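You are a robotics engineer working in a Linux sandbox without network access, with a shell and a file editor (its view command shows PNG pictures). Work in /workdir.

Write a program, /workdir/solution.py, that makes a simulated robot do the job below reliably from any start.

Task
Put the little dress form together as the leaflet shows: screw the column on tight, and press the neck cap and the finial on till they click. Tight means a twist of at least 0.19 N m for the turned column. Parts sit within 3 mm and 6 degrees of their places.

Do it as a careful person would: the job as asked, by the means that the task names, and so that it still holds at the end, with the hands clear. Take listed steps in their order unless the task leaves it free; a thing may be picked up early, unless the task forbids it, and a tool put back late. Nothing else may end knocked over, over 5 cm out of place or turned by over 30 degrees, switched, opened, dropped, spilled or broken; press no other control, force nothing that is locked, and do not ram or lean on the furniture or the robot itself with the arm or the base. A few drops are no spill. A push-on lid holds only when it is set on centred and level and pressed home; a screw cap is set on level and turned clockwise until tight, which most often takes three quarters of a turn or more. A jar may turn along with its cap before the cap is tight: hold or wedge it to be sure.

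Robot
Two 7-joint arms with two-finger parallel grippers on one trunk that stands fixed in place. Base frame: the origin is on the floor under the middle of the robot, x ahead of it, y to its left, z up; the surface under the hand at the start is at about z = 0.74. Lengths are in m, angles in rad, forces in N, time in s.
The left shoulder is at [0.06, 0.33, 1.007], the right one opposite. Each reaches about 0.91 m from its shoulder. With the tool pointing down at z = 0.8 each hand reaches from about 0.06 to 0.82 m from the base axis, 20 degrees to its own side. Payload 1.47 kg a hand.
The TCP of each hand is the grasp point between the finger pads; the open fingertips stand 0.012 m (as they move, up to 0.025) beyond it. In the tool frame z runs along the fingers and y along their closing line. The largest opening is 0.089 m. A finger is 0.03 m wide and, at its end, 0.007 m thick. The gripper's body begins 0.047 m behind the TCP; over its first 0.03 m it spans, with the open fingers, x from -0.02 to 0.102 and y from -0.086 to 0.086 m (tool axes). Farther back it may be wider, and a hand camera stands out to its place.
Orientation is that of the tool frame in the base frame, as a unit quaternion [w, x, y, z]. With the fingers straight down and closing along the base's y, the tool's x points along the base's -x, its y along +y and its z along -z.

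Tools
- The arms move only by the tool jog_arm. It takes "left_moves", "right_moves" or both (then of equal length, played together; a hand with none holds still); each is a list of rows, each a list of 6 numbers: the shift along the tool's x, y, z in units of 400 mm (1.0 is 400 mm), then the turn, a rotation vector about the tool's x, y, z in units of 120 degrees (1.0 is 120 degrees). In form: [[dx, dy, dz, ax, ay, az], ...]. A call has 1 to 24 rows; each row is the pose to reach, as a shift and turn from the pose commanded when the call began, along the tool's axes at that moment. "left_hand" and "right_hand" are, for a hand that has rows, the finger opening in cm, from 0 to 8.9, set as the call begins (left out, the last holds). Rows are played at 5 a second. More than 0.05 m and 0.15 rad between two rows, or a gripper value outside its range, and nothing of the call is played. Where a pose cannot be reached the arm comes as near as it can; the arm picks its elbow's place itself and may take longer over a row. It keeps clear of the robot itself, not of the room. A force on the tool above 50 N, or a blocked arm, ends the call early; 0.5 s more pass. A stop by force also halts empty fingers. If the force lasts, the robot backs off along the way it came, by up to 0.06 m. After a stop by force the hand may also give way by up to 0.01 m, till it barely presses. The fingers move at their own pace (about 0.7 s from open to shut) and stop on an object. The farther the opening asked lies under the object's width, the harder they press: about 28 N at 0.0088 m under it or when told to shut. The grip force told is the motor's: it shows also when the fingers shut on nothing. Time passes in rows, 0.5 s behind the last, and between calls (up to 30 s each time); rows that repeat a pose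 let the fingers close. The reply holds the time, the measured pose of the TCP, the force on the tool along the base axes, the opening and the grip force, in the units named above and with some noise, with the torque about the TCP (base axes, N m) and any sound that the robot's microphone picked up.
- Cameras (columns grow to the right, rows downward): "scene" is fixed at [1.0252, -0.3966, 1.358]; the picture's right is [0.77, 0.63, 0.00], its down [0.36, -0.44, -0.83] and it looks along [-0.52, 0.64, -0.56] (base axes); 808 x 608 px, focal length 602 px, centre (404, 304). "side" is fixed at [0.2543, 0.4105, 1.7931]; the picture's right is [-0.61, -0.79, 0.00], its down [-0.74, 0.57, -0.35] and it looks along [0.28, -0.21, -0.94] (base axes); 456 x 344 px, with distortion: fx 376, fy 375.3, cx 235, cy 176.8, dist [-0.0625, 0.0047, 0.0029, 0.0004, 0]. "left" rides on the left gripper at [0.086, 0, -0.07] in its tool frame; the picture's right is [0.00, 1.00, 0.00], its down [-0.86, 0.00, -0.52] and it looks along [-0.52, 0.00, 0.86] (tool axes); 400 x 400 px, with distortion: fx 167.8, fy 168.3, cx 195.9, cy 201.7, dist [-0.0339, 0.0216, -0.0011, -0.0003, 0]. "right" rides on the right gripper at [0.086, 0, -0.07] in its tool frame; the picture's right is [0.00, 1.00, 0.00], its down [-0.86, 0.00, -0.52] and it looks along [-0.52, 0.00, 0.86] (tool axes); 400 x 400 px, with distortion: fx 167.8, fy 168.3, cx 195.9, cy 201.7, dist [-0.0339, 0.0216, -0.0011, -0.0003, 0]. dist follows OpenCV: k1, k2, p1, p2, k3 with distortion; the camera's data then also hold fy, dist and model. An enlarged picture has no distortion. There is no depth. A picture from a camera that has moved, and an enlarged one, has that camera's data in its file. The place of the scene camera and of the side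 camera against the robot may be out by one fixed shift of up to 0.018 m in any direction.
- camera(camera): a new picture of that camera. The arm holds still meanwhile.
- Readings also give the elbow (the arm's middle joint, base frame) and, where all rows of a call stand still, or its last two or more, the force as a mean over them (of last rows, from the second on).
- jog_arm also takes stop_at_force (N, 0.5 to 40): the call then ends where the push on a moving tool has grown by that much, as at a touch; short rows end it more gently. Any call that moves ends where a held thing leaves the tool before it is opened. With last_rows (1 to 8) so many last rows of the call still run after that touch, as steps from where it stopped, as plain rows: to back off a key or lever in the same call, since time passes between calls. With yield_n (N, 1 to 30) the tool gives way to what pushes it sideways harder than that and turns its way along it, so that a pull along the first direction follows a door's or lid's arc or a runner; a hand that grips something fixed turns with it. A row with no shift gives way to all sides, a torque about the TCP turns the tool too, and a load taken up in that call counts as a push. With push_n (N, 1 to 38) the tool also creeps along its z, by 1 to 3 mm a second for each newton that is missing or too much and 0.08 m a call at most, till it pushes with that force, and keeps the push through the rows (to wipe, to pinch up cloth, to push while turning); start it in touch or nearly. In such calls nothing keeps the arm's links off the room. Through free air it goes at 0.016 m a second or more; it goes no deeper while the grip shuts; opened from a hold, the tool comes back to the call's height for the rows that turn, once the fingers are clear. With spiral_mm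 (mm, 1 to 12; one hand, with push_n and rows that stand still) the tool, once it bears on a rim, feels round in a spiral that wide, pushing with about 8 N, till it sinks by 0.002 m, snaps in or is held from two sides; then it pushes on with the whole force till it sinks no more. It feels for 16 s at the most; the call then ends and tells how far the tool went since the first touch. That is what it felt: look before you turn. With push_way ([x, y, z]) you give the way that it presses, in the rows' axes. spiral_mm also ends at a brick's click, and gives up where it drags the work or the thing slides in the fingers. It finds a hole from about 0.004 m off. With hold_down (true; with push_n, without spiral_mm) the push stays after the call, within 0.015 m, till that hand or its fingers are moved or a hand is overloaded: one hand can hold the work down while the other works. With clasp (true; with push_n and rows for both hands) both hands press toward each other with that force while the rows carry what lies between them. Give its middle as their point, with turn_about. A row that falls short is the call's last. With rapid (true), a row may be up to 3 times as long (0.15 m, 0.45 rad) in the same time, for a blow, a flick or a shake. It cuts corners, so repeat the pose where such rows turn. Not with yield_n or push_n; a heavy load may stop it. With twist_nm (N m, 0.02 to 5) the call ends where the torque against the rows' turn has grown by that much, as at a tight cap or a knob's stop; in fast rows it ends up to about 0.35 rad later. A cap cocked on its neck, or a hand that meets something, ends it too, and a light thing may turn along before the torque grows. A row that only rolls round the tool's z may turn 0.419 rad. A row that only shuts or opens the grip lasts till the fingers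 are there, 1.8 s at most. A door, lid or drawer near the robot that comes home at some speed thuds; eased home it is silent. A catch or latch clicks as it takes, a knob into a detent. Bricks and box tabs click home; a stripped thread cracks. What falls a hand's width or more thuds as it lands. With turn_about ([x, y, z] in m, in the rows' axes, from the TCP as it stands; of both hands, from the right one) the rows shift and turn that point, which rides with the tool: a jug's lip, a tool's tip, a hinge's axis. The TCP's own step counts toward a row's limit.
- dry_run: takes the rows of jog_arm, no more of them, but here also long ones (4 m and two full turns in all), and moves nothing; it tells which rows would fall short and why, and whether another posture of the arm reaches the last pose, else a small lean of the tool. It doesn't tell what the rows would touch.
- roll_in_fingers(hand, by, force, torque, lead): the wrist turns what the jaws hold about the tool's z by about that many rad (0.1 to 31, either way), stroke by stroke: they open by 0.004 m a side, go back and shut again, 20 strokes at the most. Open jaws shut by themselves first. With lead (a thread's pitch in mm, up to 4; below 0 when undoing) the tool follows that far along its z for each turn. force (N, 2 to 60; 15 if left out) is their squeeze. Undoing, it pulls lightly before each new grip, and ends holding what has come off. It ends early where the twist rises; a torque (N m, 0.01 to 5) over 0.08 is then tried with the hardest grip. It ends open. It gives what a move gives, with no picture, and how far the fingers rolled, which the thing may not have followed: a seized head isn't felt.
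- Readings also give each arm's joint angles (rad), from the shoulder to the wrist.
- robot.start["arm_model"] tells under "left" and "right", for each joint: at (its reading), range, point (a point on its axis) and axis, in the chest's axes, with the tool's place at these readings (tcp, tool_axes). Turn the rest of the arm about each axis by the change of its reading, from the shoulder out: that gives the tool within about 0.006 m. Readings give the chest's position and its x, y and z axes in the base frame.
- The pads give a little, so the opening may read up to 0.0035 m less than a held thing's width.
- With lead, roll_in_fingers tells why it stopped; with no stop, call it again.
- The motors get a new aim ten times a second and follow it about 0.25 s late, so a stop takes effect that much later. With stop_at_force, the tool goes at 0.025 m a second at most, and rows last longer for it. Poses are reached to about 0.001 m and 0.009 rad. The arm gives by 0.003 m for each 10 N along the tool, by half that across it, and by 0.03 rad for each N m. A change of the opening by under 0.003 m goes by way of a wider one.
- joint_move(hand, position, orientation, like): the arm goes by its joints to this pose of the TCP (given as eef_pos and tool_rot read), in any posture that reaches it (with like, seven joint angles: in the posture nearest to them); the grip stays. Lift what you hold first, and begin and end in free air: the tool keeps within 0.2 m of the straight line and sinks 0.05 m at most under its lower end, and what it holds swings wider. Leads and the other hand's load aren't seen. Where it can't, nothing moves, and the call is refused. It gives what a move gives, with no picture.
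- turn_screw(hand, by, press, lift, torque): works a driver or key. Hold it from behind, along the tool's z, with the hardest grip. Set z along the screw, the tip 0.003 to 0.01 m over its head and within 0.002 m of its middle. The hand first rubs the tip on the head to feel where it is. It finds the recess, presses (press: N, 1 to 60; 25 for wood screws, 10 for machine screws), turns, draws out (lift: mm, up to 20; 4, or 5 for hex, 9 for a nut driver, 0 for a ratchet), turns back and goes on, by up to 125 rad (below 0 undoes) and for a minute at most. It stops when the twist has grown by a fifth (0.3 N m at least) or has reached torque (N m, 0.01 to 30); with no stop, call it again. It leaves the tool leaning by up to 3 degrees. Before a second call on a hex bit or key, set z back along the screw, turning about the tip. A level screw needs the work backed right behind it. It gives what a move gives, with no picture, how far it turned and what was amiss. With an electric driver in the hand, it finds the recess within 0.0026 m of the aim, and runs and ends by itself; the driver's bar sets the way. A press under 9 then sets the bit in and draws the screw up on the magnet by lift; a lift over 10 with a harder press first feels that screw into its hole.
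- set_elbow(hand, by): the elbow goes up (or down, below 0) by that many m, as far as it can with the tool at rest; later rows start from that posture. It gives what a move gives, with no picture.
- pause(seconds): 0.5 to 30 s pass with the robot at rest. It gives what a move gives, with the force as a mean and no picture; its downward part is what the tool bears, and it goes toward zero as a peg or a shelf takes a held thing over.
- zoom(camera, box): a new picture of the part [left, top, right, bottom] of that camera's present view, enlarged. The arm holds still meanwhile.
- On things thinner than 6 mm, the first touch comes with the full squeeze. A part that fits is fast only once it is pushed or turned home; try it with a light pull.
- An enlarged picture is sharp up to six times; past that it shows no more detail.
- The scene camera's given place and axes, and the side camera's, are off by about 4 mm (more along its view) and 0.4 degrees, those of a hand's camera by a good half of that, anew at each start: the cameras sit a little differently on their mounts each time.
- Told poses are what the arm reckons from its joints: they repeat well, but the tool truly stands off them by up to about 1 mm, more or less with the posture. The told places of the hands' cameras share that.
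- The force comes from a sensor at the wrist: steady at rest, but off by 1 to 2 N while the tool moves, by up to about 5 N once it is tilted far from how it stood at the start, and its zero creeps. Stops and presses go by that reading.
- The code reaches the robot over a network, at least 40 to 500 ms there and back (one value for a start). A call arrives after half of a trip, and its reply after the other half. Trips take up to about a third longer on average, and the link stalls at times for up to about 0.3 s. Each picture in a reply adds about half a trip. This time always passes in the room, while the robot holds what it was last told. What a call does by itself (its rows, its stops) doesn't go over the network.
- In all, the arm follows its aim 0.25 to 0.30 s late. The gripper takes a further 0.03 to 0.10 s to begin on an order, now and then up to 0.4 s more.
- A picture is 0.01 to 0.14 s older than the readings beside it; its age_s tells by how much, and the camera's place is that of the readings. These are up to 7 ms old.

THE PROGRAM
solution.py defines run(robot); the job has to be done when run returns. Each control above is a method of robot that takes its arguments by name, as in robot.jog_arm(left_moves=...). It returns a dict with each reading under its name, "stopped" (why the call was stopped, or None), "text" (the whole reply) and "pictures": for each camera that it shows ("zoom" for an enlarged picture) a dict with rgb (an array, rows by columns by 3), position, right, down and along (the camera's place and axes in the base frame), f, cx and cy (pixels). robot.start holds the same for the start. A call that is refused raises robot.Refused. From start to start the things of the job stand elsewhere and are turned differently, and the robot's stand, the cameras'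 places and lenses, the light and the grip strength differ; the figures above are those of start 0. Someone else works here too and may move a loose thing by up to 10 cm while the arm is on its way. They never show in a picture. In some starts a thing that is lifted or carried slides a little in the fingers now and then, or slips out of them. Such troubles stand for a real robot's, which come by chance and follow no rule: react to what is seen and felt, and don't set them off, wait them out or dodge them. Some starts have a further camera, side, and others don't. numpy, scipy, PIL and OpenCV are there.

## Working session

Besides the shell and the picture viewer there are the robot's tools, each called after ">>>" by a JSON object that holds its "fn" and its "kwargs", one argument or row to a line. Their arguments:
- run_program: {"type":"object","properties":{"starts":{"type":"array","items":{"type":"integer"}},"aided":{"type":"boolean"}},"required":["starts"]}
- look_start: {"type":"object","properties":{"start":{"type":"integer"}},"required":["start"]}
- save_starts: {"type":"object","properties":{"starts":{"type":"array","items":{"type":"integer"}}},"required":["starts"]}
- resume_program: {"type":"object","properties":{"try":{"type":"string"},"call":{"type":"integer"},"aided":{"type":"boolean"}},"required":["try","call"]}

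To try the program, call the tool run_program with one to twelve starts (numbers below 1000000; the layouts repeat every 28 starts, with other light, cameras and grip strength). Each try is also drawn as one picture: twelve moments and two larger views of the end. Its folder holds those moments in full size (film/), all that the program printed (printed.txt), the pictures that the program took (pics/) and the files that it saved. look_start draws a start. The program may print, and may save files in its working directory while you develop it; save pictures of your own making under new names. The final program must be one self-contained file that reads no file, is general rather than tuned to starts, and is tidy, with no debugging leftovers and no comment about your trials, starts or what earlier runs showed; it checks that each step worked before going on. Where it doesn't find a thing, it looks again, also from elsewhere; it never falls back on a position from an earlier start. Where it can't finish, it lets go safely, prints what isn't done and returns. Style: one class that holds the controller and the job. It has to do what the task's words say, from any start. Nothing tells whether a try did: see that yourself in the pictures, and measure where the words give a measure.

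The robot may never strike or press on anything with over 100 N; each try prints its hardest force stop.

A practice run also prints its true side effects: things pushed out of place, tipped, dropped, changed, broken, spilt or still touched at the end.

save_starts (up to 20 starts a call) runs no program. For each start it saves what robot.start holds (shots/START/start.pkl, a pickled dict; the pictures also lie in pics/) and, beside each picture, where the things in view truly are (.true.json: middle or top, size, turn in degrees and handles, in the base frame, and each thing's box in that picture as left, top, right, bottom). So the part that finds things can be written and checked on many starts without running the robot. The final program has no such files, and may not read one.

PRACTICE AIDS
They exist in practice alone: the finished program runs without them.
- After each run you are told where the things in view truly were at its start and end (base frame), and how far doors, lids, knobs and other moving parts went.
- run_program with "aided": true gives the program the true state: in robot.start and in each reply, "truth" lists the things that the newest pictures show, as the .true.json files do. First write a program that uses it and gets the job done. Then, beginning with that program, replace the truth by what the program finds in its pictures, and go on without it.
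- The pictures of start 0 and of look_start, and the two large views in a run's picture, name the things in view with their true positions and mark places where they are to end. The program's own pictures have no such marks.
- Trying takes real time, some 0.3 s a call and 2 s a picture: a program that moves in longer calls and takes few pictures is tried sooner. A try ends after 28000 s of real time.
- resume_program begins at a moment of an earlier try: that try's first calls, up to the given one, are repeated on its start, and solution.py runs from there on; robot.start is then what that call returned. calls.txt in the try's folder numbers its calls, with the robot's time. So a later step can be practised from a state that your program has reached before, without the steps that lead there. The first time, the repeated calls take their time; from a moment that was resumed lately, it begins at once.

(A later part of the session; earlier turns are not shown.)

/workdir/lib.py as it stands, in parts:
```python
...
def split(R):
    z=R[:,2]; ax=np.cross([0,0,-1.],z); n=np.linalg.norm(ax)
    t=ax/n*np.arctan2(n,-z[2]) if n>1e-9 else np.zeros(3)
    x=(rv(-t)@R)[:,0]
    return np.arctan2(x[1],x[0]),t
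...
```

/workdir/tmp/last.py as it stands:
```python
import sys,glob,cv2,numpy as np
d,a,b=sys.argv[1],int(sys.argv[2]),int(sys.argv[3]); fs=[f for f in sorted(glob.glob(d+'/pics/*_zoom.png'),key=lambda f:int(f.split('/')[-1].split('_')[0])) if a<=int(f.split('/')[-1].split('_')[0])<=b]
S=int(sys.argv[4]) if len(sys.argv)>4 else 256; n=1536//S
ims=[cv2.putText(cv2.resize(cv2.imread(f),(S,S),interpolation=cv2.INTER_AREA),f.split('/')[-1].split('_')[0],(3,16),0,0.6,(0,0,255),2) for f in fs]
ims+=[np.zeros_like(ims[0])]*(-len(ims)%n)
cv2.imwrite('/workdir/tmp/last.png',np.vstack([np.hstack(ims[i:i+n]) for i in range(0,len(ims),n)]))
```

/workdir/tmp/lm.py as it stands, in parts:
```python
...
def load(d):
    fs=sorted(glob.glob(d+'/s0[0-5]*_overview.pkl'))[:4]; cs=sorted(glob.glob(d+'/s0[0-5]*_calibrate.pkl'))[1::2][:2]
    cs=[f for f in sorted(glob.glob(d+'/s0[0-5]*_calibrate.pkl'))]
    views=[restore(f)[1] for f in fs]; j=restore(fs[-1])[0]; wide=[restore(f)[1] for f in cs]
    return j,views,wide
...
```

View /workdir/tmp/last.png

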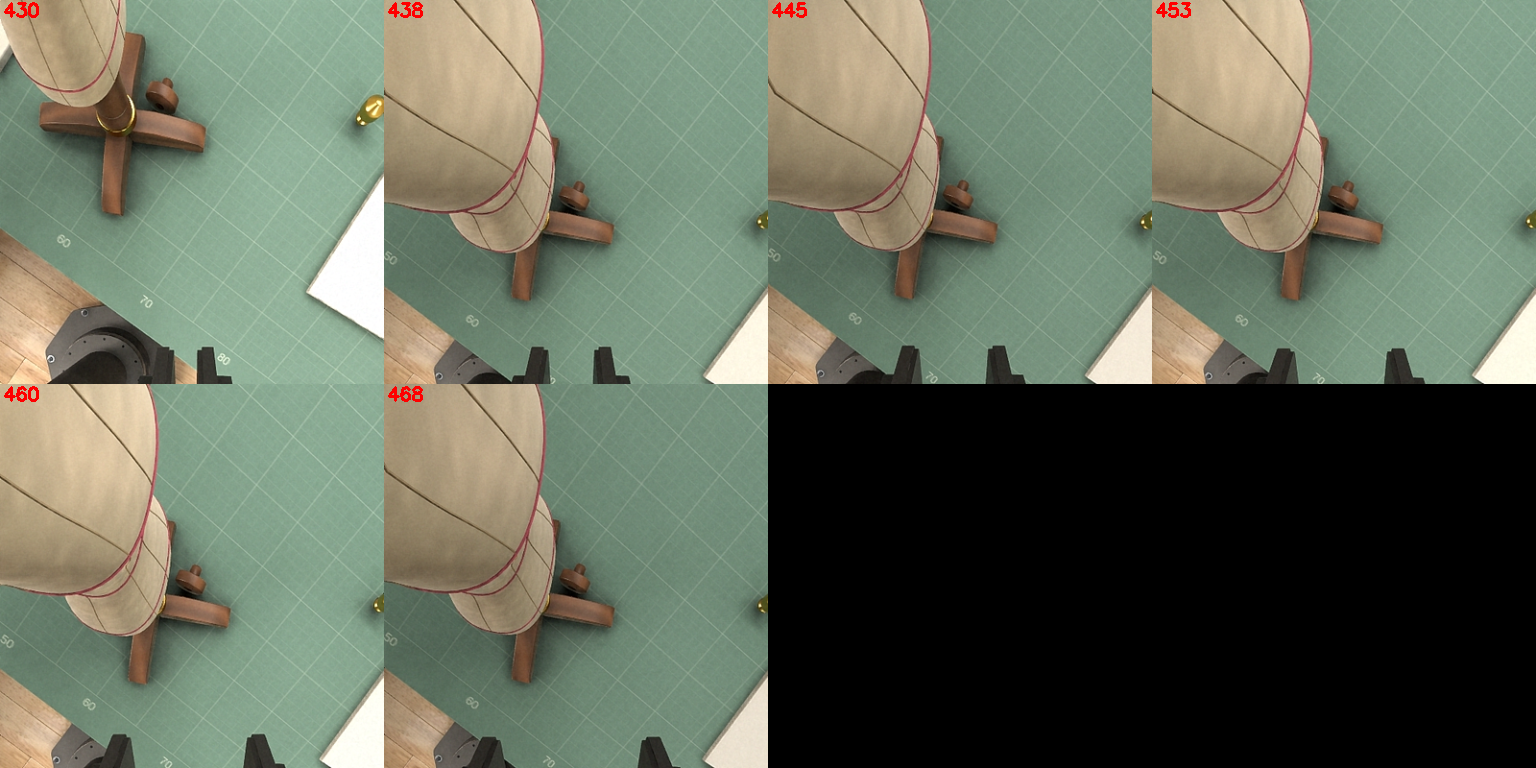

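```bash
cd /workdir && cat src/d_planning.py; sed -n 195,331p src/a_shapes.py
```

```text
    # ------------------------------------------------------------ room, routes and grasps

    def from_sides(self, points):
        """How far points keep from the table's ends, where a wall may stand."""
        return np.minimum(points[..., 1] - self.table[0, 1], self.table[1, 1] - points[..., 1])

    def brink(self, place):
        """How likely the held part is to go over the table's front edge, were it to fall from a place."""
        return ramp(place[0] - self.table[0, 0], 0.1, 0.02) if self.held else 0

    def headroom(self, hand, tools, corners):
        """For each pose, the room that the arm and the tool's corners have from the walls and over the table.

        The mat and the boards are known more exactly than other things, so room over them counts threefold.
        """
        tools, shoulder = np.array(tools), self.shoulders[hand]
        points, wrist = corners @ tools[:, :3, :3].transpose(0, 2, 1) + tools[:, None, :3, 3], wrist_of(tools, shoulder)
        return np.min([3 * (points[..., 2] - self.floor(points, 4 * MM)).min(1), wrist[:, 2] - TABLE - 0.08,
                       self.from_sides(points).min(1), self.from_sides(wrist) - 0.07,
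                       self.from_sides(elbow_of(wrist, shoulder)) - ELBOW], axis=0)

    def room(self, hand, tools, width, points, hold=None):
        """The least room that an arm, and the held part at this hold, has from the points in any of these poses."""
        model, shoulder = make_hand(round(width, 3)), self.shoulders[hand]
        load = [] if hold is None else [apply(hold, self.held.points)]
        least = self.headroom(hand, tools, np.vstack([model.points, *load])).min()
        if least > 0:
            wrists = wrist_of(np.array(tools), shoulder)
            tall = points[points[:, 2] > wrists[:, 2].min() - 0.1]
            forearms = zip(wrists, elbow_of(wrists, shoulder))
            least = min(least, distance_to(model, tools, points),
                        *(off_line(tall, *ends).min(initial=1) - 0.07 for ends in forearms))
        return min(least, distance_to(self.held, np.array(tools) @ hold, points)) if load and least > 0 else least

    def drawn_in(self, stance):
        """A stance, drawn toward the shoulder as far as it takes to be in reach."""
        shoulder, stance = self.shoulders[self.hand], stance.copy()
        for _ in range(40):
            if length(wrist_of(aimed(stance[:3], stance[5], stance[3:5]), shoulder) - shoulder) < REACH + 4 * MM:
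                break
            stance[:2] -= 5 * MM * unit(stance[:2] - shoulder[:2])
        return stance

    def route(self, goal, width, points):
        """Legs that lead up, across and down to a pose, by the least way round that keeps off the points; or None."""
        start, end, hold = self.stance(), self.stance(goal), self.hold if self.held else None
        at_ends = min(self.room(self.hand, [tool], width, points, hold) for tool in (self.tool(), goal))
        aside, level, best = np.r_[unit(np.cross(end[:3] - start[:3], Z)), 0, 0, 0], max(start[2], end[2]), None
        if rolled_over(self.read('joint angles')) and length(end[3:5] - start[3:5]) > 0.4:
            level = max(level, TABLE + 0.2)
        rises = np.r_[0:max(1.14 - level, 0.05):0.02, -0.04:-abs(start[2] - end[2]):-0.04]

        def effort(way):
            up, out = way
            return abs(up) + abs(out) + 0.2 * bool(out) * self.brink((start + end)[:3] / 2 + aside[:3] * out)

        for rise, detour in sorted(product(rises, (0, 0.08, -0.08, 0.16, -0.16)), key=effort):
            tops = [np.r_[stance[:2], level + rise, stance[3:]] for stance in (start, end)]
            tops[1:1] = [(tops[0] + tops[1]) / 2 + aside * detour] if detour else []
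            corners = [start, *map(self.drawn_in, tops), end]
            legs = [between(a, b, 0.02) for a, b in zip(corners, corners[1:])]
            spare = self.room(self.hand, legs[0][-1:] + sum(legs[1:-1], []), width, points, hold) - 20 * MM
            if best is None or spare > best[0]:
                up_and_down = self.room(self.hand, legs[0] + legs[-1], width, points, hold)
                spare = min(spare, up_and_down - min(at_ends - MM, 5 * MM))
                best = max(best or (-1,), (spare, corners), key=lambda way: way[0])
            if best[0] >= 0:
                break
        legs = [between(a, b, 0.04) for a, b in zip(best[1], best[1][1:]) if length(b - a) > MM]
        return legs if best[0] > -14 * MM else None

    def viewpoint(self, point, like, distance):
        """A tool pose, as like the given one as may be, from which the camera looks down on a point."""
        stance, mount, shoulder = self.stance(like), self.cameras[self.hand].mount, self.shoulders[self.hand]
        out, options = unit((point - shoulder) * (1, 1, 0)), []
        for spin, share, back, side, far in product((0, 0.7, -0.7, 1.5, -1.5), (1, 0.5, 0), (0, 0.3, 0.6, -0.3),
                                                    (0, 0.3, -0.3), (1, 1.3, 1.7, 2.3)):
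            axes = aimed(point, stance[5] + spin, stance[3:5] * share)[:3, :3]
            ray = unit(back * out + side * np.cross(Z, out) - Z)
            tool = frame(point - ray * distance * far - axes @ mount[:3, 3], axes)
            x, y, z = ray @ axes
            if -0.12 < -x / z < 0.65 and abs(y / z) < 0.5 and np.isfinite(strain(tool, shoulder)):
                cost = 0.5 * abs(spin) + 0.3 * (1 - share) + 1.5 * np.hypot(back, side) + far
                options.append((cost + 2.5 * self.brink(tool[:3, 3]), tool))
        points, hold = self.obstacles(), self.hold if self.held else None
        marks, best = point + 6 * MM * np.array([X, -X, Y, -Y]) + Z * 2 * MM, (np.inf, None)
        for cost, tool in sorted(options, key=lambda option: option[0]):
            if cost >= best[0]:
                break
            load = [posed(self.held, tool @ hold)] if self.held else []
            cost += hidden((tool @ mount)[:3, 3], marks, self.known() + load).sum()
            if cost < best[0] and self.room(self.hand, [tool], self.opening(), points, hold) > 18 * MM:
                best = cost, tool
        if best[1] is None:
            raise Setback(f'the {self.hand} hand has nowhere to look from')
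        return best[1]

    def placing_strain(self, hand, holds, aim, leave=0):
        """What it costs an arm to bring a part in these holds to each of an aim's poses, were nothing in the way."""
        tools = aim.poses @ inverse(holds)[..., None, :, :]
        low, high = (strain(frame(Z * up) @ tools, self.shoulders[hand], leave) for up in (0, aim.rise))
        return aim.costs + np.maximum(low, high)

    def placing(self, hand, item, hold, aim, leave=0):
        """The cheapest of an aim's poses for a part in this hold: cost and pose."""
        tools, costs, best = aim.poses @ inverse(hold), self.placing_strain(hand, hold, aim, leave), (np.inf, None)
        for k in np.argsort(costs):
            if costs[k] + 0.1 >= best[0]:
                break
            ways = [([shifted(tools[k], Z * up) for up in (0, aim.rise / 2, aim.rise)], item.width + 4 * MM),
                    ([backed(tools[k], by) for by in (0, STANDOFF / 2, STANDOFF)], item.width + SLACK)]
            room = AMPLE
            for way, width in ways:
                if costs[k] + crowding(room, leave) < best[0]:
                    room = min(room, self.room(hand, way, width, aim.around),
                               3 * distance_to(make_hand(width), way, aim.stand))
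            best = min(best, (costs[k] + crowding(room, leave), aim.poses[k]), key=lambda option: option[0])
        return best

    def grasp(self, item, aim, cants=(0,), hands=tuple(SIDES), things=None):
        """The best grasp by which a part can be taken to an aim, or with no aim be held where it is; or None.

        It keeps clear of the given things, or else of all that are known. Grasps are tried in the order of the least
        that they may cost, which rises as their neighbours turn out crowded.
        """
        tools, holds, costs, attitudes = grasps_on(item, cants)
        _, firsts, kinds = np.unique(holds.reshape(-1, 16).round(4) + 0.0, axis=0,
                                     return_index=True, return_inverse=True)
        around, own, lift = cloud_of(things or self.known(item)), cloud_of([item]), Z * (LIFT if aim else 0)
        corners = np.vstack([make_hand(item.width + extra).points for extra in (0, SLACK)])
        corners = corners[ConvexHull(corners).vertices]
        best, kinds = Record(cost=np.inf), kinds.ravel()
        hands = sorted(hands, key=lambda hand: length(self.shoulders[hand] - item.pose[:3, 3]))
        for hand in hands if len(tools) else ():
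            cost = costs + np.maximum(*(strain(frame(up) @ tools, self.shoulders[hand]) for up in (0 * lift, 2 * lift)))
            cost += 0.25 * (hand != self.hand)
            for _, tool in filter(lambda refusal: refusal[0] == hand, self.refusals):
                cost += 1.5 * (length(tools[:, :3, 3] - tool[:3, 3]) < 0.03) * (abs(tools - tool).max((1, 2)) < 0.45)
            onward = self.placing_strain(hand, holds[firsts], aim).min(1) if aim else np.zeros(len(firsts))
            ceiling, sure = np.zeros(len(tools)), np.full(len(firsts), not aim)
            usable = np.isfinite(cost + onward[kinds])
            ceiling[usable] = self.headroom(hand, tools[usable], corners) if usable.any() else []
            for _ in range(1200):
                least = cost + onward[kinds] + crowding(ceiling)
                k = least.argmin()
                if least[k] + 0.12 >= best.cost:
                    break
                way = [backed(tools[k], by) for by in (0, STANDOFF / 2, STANDOFF)]
                room = self.room(hand, [tools[k], shifted(tools[k], lift)], item.width, around)
                room = min(room, self.room(hand, way, item.width + SLACK, around)) if room > 3 * MM else room
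                alike = np.flatnonzero(attitudes == attitudes[k])
                ceiling[alike] = np.minimum(ceiling[alike], room + 2 * length(tools[alike, :3, 3] - tools[k, :3, 3]))
                room = min(room, 4 * distance_to(make_hand(item.width + SLACK), way, own)) if room > 3 * MM else room
                if not sure[kinds[k]] and cost[k] + onward[kinds[k]] + crowding(room) < best.cost:
                    onward[kinds[k]], sure[kinds[k]] = self.placing(hand, item, holds[k], aim)[0], True
                total, cost[k] = cost[k] + onward[kinds[k]] + crowding(room), np.inf
                if total < best.cost:
                    best = Record(cost=total, item=item, aim=aim, hand=hand, tool=tools[k], hold=holds[k])
        return best if np.isfinite(best.cost) else None

    # ------------------------------------------------------------ where parts are to go

    def aim(self, kind, item, poses, rise, costs=0.0):
        """Poses at which a part may be put from so far above, with what stands round them."""
        stand = self.parts[:self.placed] if kind == 'seat' else []
        return Record(kind=kind, poses=np.array(poses), costs=np.zeros(len(poses)) + costs, rise=rise,
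                      stand=cloud_of(stand), around=cloud_of(self.known(item, *stand)))

    def seat_of(self, item, yaw):
        if item.guide is None:
            return frame(self.site[:3, 3], turn(Z * yaw))
        guide = self.parts[item.guide]
        return frame(apply(guide.pose, Z * guide.high[2]) + Z * (item.seat - guide.seat - guide.high[2]), turn(Z * yaw))

    def sits(self, item):
        """Whether the next part is on the stand, at its place or waiting there to be fastened."""
        if item.guide is None or item is not self.parts[self.placed]:
            return False
        yaw = heading(item.pose[:3, 0])
        off = (item.pose - self.seat_of(item, yaw))[:3, 3]
        askew = 0 if item.ways is None else abs(wrap(yaw - heading(self.parts[0].pose[:3, 0]) - item.ways)).min()
        return length(off[:2]) < 3 * MM and -4 * MM < off[2] < (6 if item.joint else 2.6) * MM and \
            max(askew, lean_of(item.pose)) < 4 * DEG

    def aim_at_seat(self, item):
        along = heading((self.parts[0].pose if self.placed else self.site)[:3, 0])
        yaws = np.arange(24) * 15 * DEG if item.ways is None else along + item.ways
        rise = item.mouth - item.seat + HOVER + 10 * MM
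        return self.aim('seat', item, [self.seat_of(item, yaw) for yaw in yaws], rise)

    def space(self, things, edges=True):
        """For each cell of the table, how far it is from these things and from the table's edges."""
        free = np.uint8(((CELLS[..., :2] > self.table[0]) & (CELLS[..., :2] < self.table[1])).all(-1) | (not edges))
        for item in things:
            cv2.fillConvexPoly(free, cv2.convexHull(np.int32(np.c_[cell_of(apply(item.pose, item.points))[::-1]])), 0)
        return cv2.distanceTransform(free, cv2.DIST_L2, 5) * CELL

    def trouble(self, item, places, sites):
        """How awkward it is to bring a part from places to a stand at sites, and how much nearer it is than is good."""
        height = TABLE + item.mouth + item.high[2] + 0.29 - self.shoulders['left'][2]
        limit, fetches, brings = 0.076 + np.sqrt(REACH ** 2 - height ** 2), [], []
        for shoulder in self.shoulders.values():
            to_part, to_site = (places - shoulder)[..., :2], (sites - shoulder)[..., :2]
            behind = ramp(length(to_part) - length(to_site), -0.1, 0)
            in_line = ramp(abs(np.sin(heading(to_part) - heading(to_site))) * length(to_site), 0.15, 0.11)
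            fetches.append(1.5 * ramp(length(to_part), 0.64, 0.8) + 9 * ramp(length(to_part), 0.82, 0.88) +
                           4 * behind * in_line * (item.joint == 'snap'))
            brings.append(np.maximum(length(to_site) - limit + 0.03, 0) ** 2 / 0.05 ** 2)
        direct = np.minimum(*(fetch + bring for fetch, bring in zip(fetches, brings)))
        in_two_stages = np.minimum(*fetches) + np.minimum(*brings) + 2.5
        keep = 0.135 if item.stuff == 'linen' else 0.1 if item.joint == 'snap' else 0.06
        return np.minimum(direct, in_two_stages), keep - length((places - sites)[..., :2])

    def lane_widths(self, sites, ways):
        """For each site, the most room that a hand has beside it as it reaches for a foot pointing these ways."""
        posts = [posed(post, board.pose) for board in self.boards for post in board.pieces[1:]]
        things = [item for item in (*self.parts[4:], *posts, self.leaflet) if item.pose is not None]
        space = self.space(things, edges=False)
        outward = np.stack([np.cos(ways), np.sin(ways), 0 * ways], -1)
        widths = np.min([space[cell_of(sites[:, None] + outward * out)] for out in (0.12, 0.16, 0.2, 0.24)], axis=0)
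        wrists = sites[:, None] + outward * 0.27
        usable = [(length(wrists - self.shoulders[hand]) < 0.62) & (outward[..., 1] * side > 0.3)
                  for hand, side in SIDES.items()]
        return (widths * np.any(usable, axis=0)).max(1)

    def choose_site(self):
        """Where the stand is best built, and which parts are in the way there."""
        foot, spots = self.parts[0], CELLS[::2, ::2].reshape(-1, 3)
        spots = spots[(spots[:, 0] > self.table[0, 0]) & (spots[:, 0] < 0.75) & (abs(spots[:, 1]) < 0.3)]
        sites = np.array([(*spot, yaw) for spot, yaw in product(spots, np.arange(12) * 15 * DEG)] +
                         [(*foot.pose[:2, 3], TABLE, heading(foot.pose[:3, 0]))])
        ways = sites[:, 3:] + np.arange(4) * np.pi / 2
        arms = np.stack([np.cos(ways), np.sin(ways), 0 * ways], -1)[:, :, None] * np.linspace(0.01, 0.07, 6)[:, None]
        under = cell_of(sites[:, None, :3] + arms.reshape(len(sites), -1, 3))
        fixed = [item for item in (*self.boards, self.leaflet, *self.cluttered) if item.pose is not None]
        clear = self.space(fixed)[under].min(1) - 9 * MM
        cost, blocked = 50 * (clear < 7 * MM) + ramp(clear, 25 * MM, 7 * MM), []
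        cost[-1] += 50 * (lean_of(foot.pose) > 1.5 * DEG) - 1.5
        cost += self.trouble(foot, middle_of(foot), sites[:, :3])[0]
        cost += 4 * sum(ramp(length((sites[:, :3] - shoulder)[:, :2]), 0.74, 0.82)
                        for shoulder in self.shoulders.values())
        cost += 2 * ramp(self.lane_widths(sites[:, :3], ways), 70 * MM, 40 * MM)
        cost += 1.5 * ramp(sites[:, 0] - self.table[0, 0], 0.16, 0.08)
        loose = [item for item in self.parts[1:] if item.pose is not None]
        for item in loose:
            trouble, too_near = self.trouble(item, middle_of(item), sites[:, :3])
            too_near = np.maximum(too_near, 22 * MM - self.space([item])[under].min(1))
            cost += trouble + ramp(too_near, -25 * MM, 0) + (too_near > 0) * (2.5 if item.joint == 'snap' else 1.5)
            blocked.append(too_near > 0)
        doubted = np.zeros(len(sites), bool)
        for _ in range(12):
            best = cost.argmin()
            self.site = frame(sites[best, :3], turn(Z * sites[best, 3]))
            in_the_way = [item for item, near in zip(loose, blocked) if near[best]]
            if doubted[best] or self.can_steady(in_the_way):
                break
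            off = sites - sites[best]
            alike = (length(off[:, :2]) < 0.04) & (abs(wrap(4 * off[:, 3])) < 80 * DEG)
            cost, doubted = cost + 2 * (alike & ~doubted), doubted | alike
        return in_the_way

    def can_steady(self, without):
        """Whether a hand could hold a foot at the site while the other turns the column, were these parts gone."""
        poses = [item.pose for item in self.parts]
        for item in self.parts[:4]:
            item.pose = spun(shifted(self.site, Z * item.seat), np.pi / 2 * (item is self.parts[1]))
        grasp = self.steadying_grasp(without=without)
        for item, pose in zip(self.parts, poses):
            item.pose = pose
        return bool(grasp)

    def aim_aside(self, item, attitudes=None):
        """Free places on the mat, upright or in these attitudes, from which a part can well be taken to the stand.

        A part that lies is best picked up with its top toward the robot.
        """
        stand = [posed(foot, spun(self.site, foot.ways[0])) for foot in self.parts[:2] if foot is not item]
        others = self.known(item)
        own = item.radius if attitudes else length(item.points[:, :2]).max()
        clear = self.space(others + self.reserved + self.cluttered + stand) - own
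        trouble, too_near = self.trouble(item, CELLS, self.site[:3, 3])
        tall = self.space([other for other in others if apply(other.pose, other.points)[:, 2].max() > TABLE + 0.08])
        cost = trouble + 9 * ramp(clear, 20 * MM, 8 * MM) + 2 * ramp(clear, 60 * MM, 15 * MM)
        cost += 2 * length(CELLS - middle_of(item))
        cost += 2 * ramp(too_near, -40 * MM, 0) + 9 * (too_near > 0) + 1.5 * ramp(tall, 0.12, 0.05)
        reaches = [ramp(length((CELLS - shoulder)[..., :2]), 0.62, 0.8) for shoulder in self.shoulders.values()]
        cost += 0.6 * sum(reaches) + 99 * (clear < 8 * MM)
        poses, costs = [], []
        for reach in reaches * 3:
            cell = np.unravel_index((cost + 12 * reach ** 2).argmin(), cost.shape)
            for yaw, axes in product(np.arange(12) * 30 * DEG, attitudes or [np.eye(3)]):
                pose = self.settled(item, turn(Z * yaw) @ axes, CELLS[cell])
                poses.append(shifted(pose, Z * 5 * MM * bool(attitudes)))
                costs.append(cost[cell] + pose[0, 2])
            cost[length(CELLS - CELLS[cell]) < 0.08] = np.inf
        return self.aim('mat', item, poses, LIFT, costs)

    def aim_in_air(self, foot, hand):
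        """Poses, half way through a quarter turn about its length, in which this hand can hold a foot out."""
        points, poses, costs = cloud_of(self.known(foot)), [], []
        rolls = (135, -135) if lean_of(foot.pose) > 135 * DEG else (45, -45)
        for x, y, yaw, roll in product((0.48, 0.55, 0.62), (-0.1, 0, 0.1), (0, 20, -20, 180, 160, 200), rolls):
            axes = turn(Z * yaw * DEG) @ turn(X * roll * DEG)
            if axes @ foot.pose[2, :3] @ unit(Z + Y * SIDES[hand]) > 0.85:
                height = points[length(points[:, :2] - (x, y)) < 0.2, 2].max(initial=TABLE) + 0.06
                poses.append(frame((x, y, height), axes))
                near_edge = ramp(x - self.table[0, 0], 0.12, 0.05)
                costs.append(8 * (height - TABLE) + 3 * abs(y) + 4 * abs(x - 0.5) + 2 * near_edge)
        return self.aim('air', foot, poses, 0, costs) if poses else None


def part(name, pieces, rims, width, grips, rests, seat, mouth, guide, ways=None, either_end=False, joint=None):
    """Rests are the angles about its x at which it can lie. Its bottom meets the stand at the height
    mouth and ends at seat; guide is the earlier part that it goes onto or into. Ways are the turns
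    against the studded foot in which it may end, where that matters."""
    return skinned(thing(name, pieces, rims, width=width * MM, grips=grips, rests=np.array(rests) * DEG, seat=seat * MM,
                         mouth=mouth * MM, guide=guide, ways=ways and np.array(ways) * DEG, either_end=either_end,
                         joint=joint, holds={}, last_seen=None, confirmed=None))


def make_parts():
    """The parts in the leaflet's order, each in a frame with its origin under its axis."""
    foot_grips = [grip(6, top, side * out) for out, top in ((30, 22), (46, 19), (64, 15)) for side in (-1, 1)]
    column = [lathe('wood', (12.9, 0), (13.5, 0.6), (13.5, 7.5), (11.5, 10)), lathe('wood', (11.5, 9.5), (11.5, 12)),
              lathe('wood', (11.5, 11.5), (13.2, 16), (13.2, 42), (11.5, 46)),
              lathe('wood', (11.5, 46), (12.95, 48), (12.95, 51.4), (12.4, 52))]
    torso = [lathe('linen', a, b) for a, b in zip(TORSO, TORSO[1:])] + [lathe('wood', (11.45, 149.6), (11.45, 150))]
    cap = [lathe('wood', (13.3, 9.9), (13.9, 10.5), (13.9, 18.7), (11.5, 21)),
           lathe('wood', (4, 0), (4.9, 1), (4.9, 10.5))]
    finial = [lathe('brass', (4.9, 12), (8.7, 15.9), (8.7, 24.8), (2.9, 30.1), (1, 30.5)),
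              lathe('brass', (6.9, 8), (6.9, 10), (4.8, 12.1)), lathe('brass', (2.3, 0), (2.9, 0.7), (2.9, 8.5))]
    return [
        part('studded foot', foot((3, 12.7)) + [lathe('steel', (2.9, 12.7), (2.9, 40.7), (2.1, 41.5))],
             creases((-9.4, 9.4), 23) + [rim(2.5, 41.2)],
             18, foot_grips, (0, 90), seat=0, mouth=0, guide=None, ways=(0, 180)),
        part('cross foot', foot((13, 23)), [rim(3.7, 23), rim(3.7, 13)] + creases((-9.4, 9.4), 3),
             18, foot_grips, (0, 90, 180), seat=0, mouth=28.5, guide=0, ways=(90, -90)),
        part('brass rosette', [lathe('brass', (15.4, 0), (15.9, 0.5), (15.9, 8.5), (15.4, 9))],
             [rim(15.85, 8.8), rim(15.85, 0.2)] + hole(3.55, 4.75, 9, -1) + hole(3.55, 4.75, 0, 1),
             32, [grip(0.5, 8.5)], (0, 25, 90), seat=23, mouth=41.5, guide=0, either_end=True),
        part('turned column', column, [rim(12.9, 51.8), rim(13.2, 0.2), rim(3.3, 0)] + hole(5.2, 6.5, 52, -1),
             26.5, [grip(20, 42)], (0, 90, 180), seat=32, mouth=41.5, guide=0, joint='thread'),
        part('steel pole', [lathe('steel', (4.1, 0), (4.95, 0.85), (4.95, 91.15), (4.1, 92))],
             [rim(4.1, 92), rim(4.1, 0)],
             10, [grip(62, 90), grip(42, 70)], (90,), seat=60, mouth=84, guide=3, either_end=True),
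        part('brass sleeve', [lathe('brass', (8.4, 0), (8.9, 0.5), (8.9, 21.5), (8.4, 22))],
             [rim(8.85, 21.8), rim(8.85, 0.2)] + hole(5.4, 6.5, 22, -1) + hole(5.4, 6.5, 0, 1),
             18, [grip(2, 21.5)], (0, 90), seat=84, mouth=152, guide=4, either_end=True),
        part('linen torso', torso,
             hole(5.25, 6.2, 150, -1) + [rim(*TORSO[k], sunk=1.5, kind='band') for k in (1, 5, 9)],
             23.2, [grip(141.5, 150)], (0, 89, -91), seat=106, mouth=152, guide=4, ways=(0, 180)),
        part('neck cap', cap, hole(3.2, 4.15, 21, -1),
             28, [grip(10.5, 18.7)], (0, 46, 90, 180), seat=246, mouth=256, guide=6, joint='snap'),
        part('brass finial', finial, [rim(2.9, 30.1)],
             17.8, [grip(16, 25)], (0, 77, 90, 133), seat=259, mouth=267, guide=7, joint='snap'),
    ]


def make_cross(studded, crossing):
    """The two feet, put together."""
    across = [piece('wood', solid.points[:, (1, 0, 2)] / MM) for solid in crossing.pieces]
    return thing('feet', studded.pieces + across)


# Where the pole stands on its board.
HOLDER = frame((-66 * MM, 62 * MM, BOARD))


def make_board(name, wide, deep, tubes):
    """A board with tubes on it: place, radius, bore and height of each."""
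    posts = [lathe('white', (radius, 8), (radius, top), at=at) for at, radius, _, top in tubes]
    board = thing(name, [block('white', (-wide, wide), (-deep, deep), (0, 8))] + posts,
                  [rim(bore, top, at=at) for at, _, bore, top in tubes if bore])
    return skinned(board, posts)


def make_boards():
    return [make_board('stand parts board', 100, 100, [(HOLDER[:2, 3] / MM, 11, 5.5, 30), ((-4, 56), 2.5, 0, 22)]),
            make_board('torso board', 90, 70, [((52, 30), 11, 5.4, 20), ((52, -36), 8, 3.4, 20)])]


def make_leaflet():
    side = [(-96, 0), (-96, 5), (55, 265), (60, 263), (96, 0)]
    return skinned(thing('leaflet', [piece('white', [(x, y, z) for x in (-210, 210) for y, z in side])]))


# Pad, plate and rib of a finger: half width, corner radius, inner and outer face, set back from the tip.
FINGER = [(14.8, 3.1, 0, 2.2, 1.1), (16, 3.6, 2, 6.9, 0), (8.1, 8, 6.7, 13.9, 7)]


def finger_reach(width):
    """How far the fingertips stand beyond the TCP at this opening."""
    return 0.055 * np.cos(np.arcsin((width / 2 - 0.00894) / 0.055)) - 0.03004


@lru_cache(None)
def make_fingers(width):
    gap, tip = width / 2 / MM + 0.05, finger_reach(width) / MM
    angle = np.linspace(0, np.pi / 2, 5)
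    pieces = []
    for side, (half, corner, inner, outer, back) in product((-1, 1), FINGER):
        end = np.c_[half - corner + corner * np.cos(angle), tip - back - corner + corner * np.sin(angle)]
        pieces.append(piece('black', [(hand * x, side * (gap + y), z) for x, z in [*end, (half, tip - 42)]
                                      for hand in (-1, 1) for y in (inner, outer)]))
    return thing('fingers', pieces)


@lru_cache(None)
def make_hand(width):
    """The gripper with its camera and wrist, in the tool frame, drawn a little large."""
    gap, tip = width / 2 / MM, finger_reach(width) / MM
    ends = [(16, tip - 3), (13.5, tip), (16, tip - 42)]
    links = [(0, tip - 38), (17, tip - 28), (51, tip - 60), (51, tip - 80), (0, tip - 80)]
    pieces, edges = [], []
    for side in (-1, 1):
        pieces += [piece('black', [(s * x, side * (gap + y), z) for x, z in ends for s in (-1, 1) for y in (0, 7)]),
                   block('black', (-8, 8), (side * gap, side * (gap + 14)), (tip - 42, tip - 7)),
                   piece('black', [(x, side * (gap + y), z) for y, z in links for x in (-15, 15)])]
        edges += [(x, side * (gap + y), tip) for x in np.linspace(-9, 9, 5) for y in (0, 7)]
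    lens = [(71, -76), (92, -63), (108, -86), (87, -100)]
    pieces += [piece('white', [*product((-22, 28), (-52, 52), [-47]), *product((-38, 38), (-52, 52), (-100, -150))]),
               block('black', (-58, -30), (-22, 22), (-119, -78)),
               piece('black', [(x, y, z) for x, z in lens for y in (-14, 14)]),
               piece('black', [(x, y, z) for x, z in [(75, -78), (90, -98), (35, -130), (30, -105)]
                               for y in (-14, 14)]),
               piece('white', [ring(50, z)[::5] for z in (-150, -290)])]
    hand = thing('hand', pieces)
    hand.points = np.vstack([hand.points, np.array(edges) * MM])
    return hand


@lru_cache(None)
def make_body(width):
    """The gripper as a thing to keep clear of; with no width, the space that it takes as it rolls, camera aside."""
    whirl = thing('hand', [lathe('white', (52, -290), (70, -150), (72, -36), (36, 25))])
    return skinned(posed(make_hand(width), None) if width else whirl)


@lru_cache(None)
def make_forearm():
    ball = unit(np.array([way for way in product((-1.0, 0, 1), repeat=3) if any(way)])) * 60
    return skinned(thing('forearm', [piece('white', [ball, ball + 351 * Z])]))


def make_arm(tool, width, wrist, elbow):
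    return [posed(make_body(width), tool), posed(make_forearm(), frame(wrist, turn(swing(Z, elbow - wrist))))]
```

```bash
cd /workdir && ls runs/042_start144/pics | grep zoom.png | awk -F_ '$1>330 && $1<520{printf "%s ",$1}'; python tmp/last.py runs/042_start144 372 470 256; python - <<'EOF'
import json,glob
for f in sorted(glob.glob('/workdir/runs/042_start144/pics/*_zoom.json')):
    n=int(f.split('/')[-1][:3])
    if 372<=n<=470: print(n,json.load(open(f))['position'],end='; ')
EOF
```

```text
333 340 345 348 355 358 361 372 381 385 386 387 388 392 393 394 395 400 401 402 403 407 408 409 410 415 416 417 418 423 424 425 426 430 431 432 433 440 441 442 443 449 450 451 452 456 457 458 459 466 467 468 469 474 475 476 477 482 483 484 485 489 490 491 492 496 497 498 499 504 505 506 507 512 513 514 515 372 [0.5192, 0.2646, 0.8657]; 381 [0.4174, 0.1831, 1.0192]; 385 [0.5932, 0.2582, 1.164]; 386 [0.5931, 0.2582, 1.164]; 387 [0.5931, 0.2583, 1.164]; 388 [0.5931, 0.2583, 1.164]; 392 [0.3841, 0.1642, 1.1679]; 393 [0.3841, 0.1642, 1.168]; 394 [0.3841, 0.1642, 1.168]; 395 [0.3841, 0.1642, 1.168]; 400 [0.5924, -0.2588, 1.1643]; 401 [0.5923, -0.2589, 1.1642]; 402 [0.5923, -0.2589, 1.1642]; 403 [0.5923, -0.2589, 1.1643]; 407 [0.3844, -0.1663, 1.1693]; 408 [0.3844, -0.1663, 1.1694]; 409 [0.3844, -0.1663, 1.1694]; 410 [0.3844, -0.1662, 1.1694]; 415 [0.5614, -0.0792, 1.1834]; 416 [0.5614, -0.0792, 1.1834]; 417 [0.5614, -0.0793, 1.1834]; 418 [0.5614, -0.0792, 1.1835]; 423 [0.5875, -0.3391, 1.1637]; 424 [0.5875, -0.3391, 1.1639]; 425 [0.5875, -0.3391, 1.1639]; 426 [0.5875, -0.3391, 1.1639]; 430 [0.6962, -0.1998, 1.1359]; 431 [0.6963, -0.1998, 1.136]; 432 [0.6963, -0.1998, 1.136]; 433 [0.6963, -0.1998, 1.136]; 440 [0.5612, 0.0781, 1.1829]; 441 [0.5612, 0.0781, 1.1831]; 442 [0.5612, 0.0781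, 1.1831]; 443 [0.5612, 0.0781, 1.183]; 449 [0.586, 0.3387, 1.1634]; 450 [0.586, 0.3387, 1.1635]; 451 [0.586, 0.3387, 1.1636]; 452 [0.586, 0.3387, 1.1636]; 456 [0.6964, 0.199, 1.1358]; 457 [0.6964, 0.199, 1.1359]; 458 [0.6964, 0.199, 1.136]; 459 [0.6964, 0.199, 1.1359]; 466 [0.5928, 0.2576, 1.1647]; 467 [0.5928, 0.2576, 1.1647]; 468 [0.5928, 0.2576, 1.1647]; 469 [0.5928, 0.2576, 1.1647]; 
```

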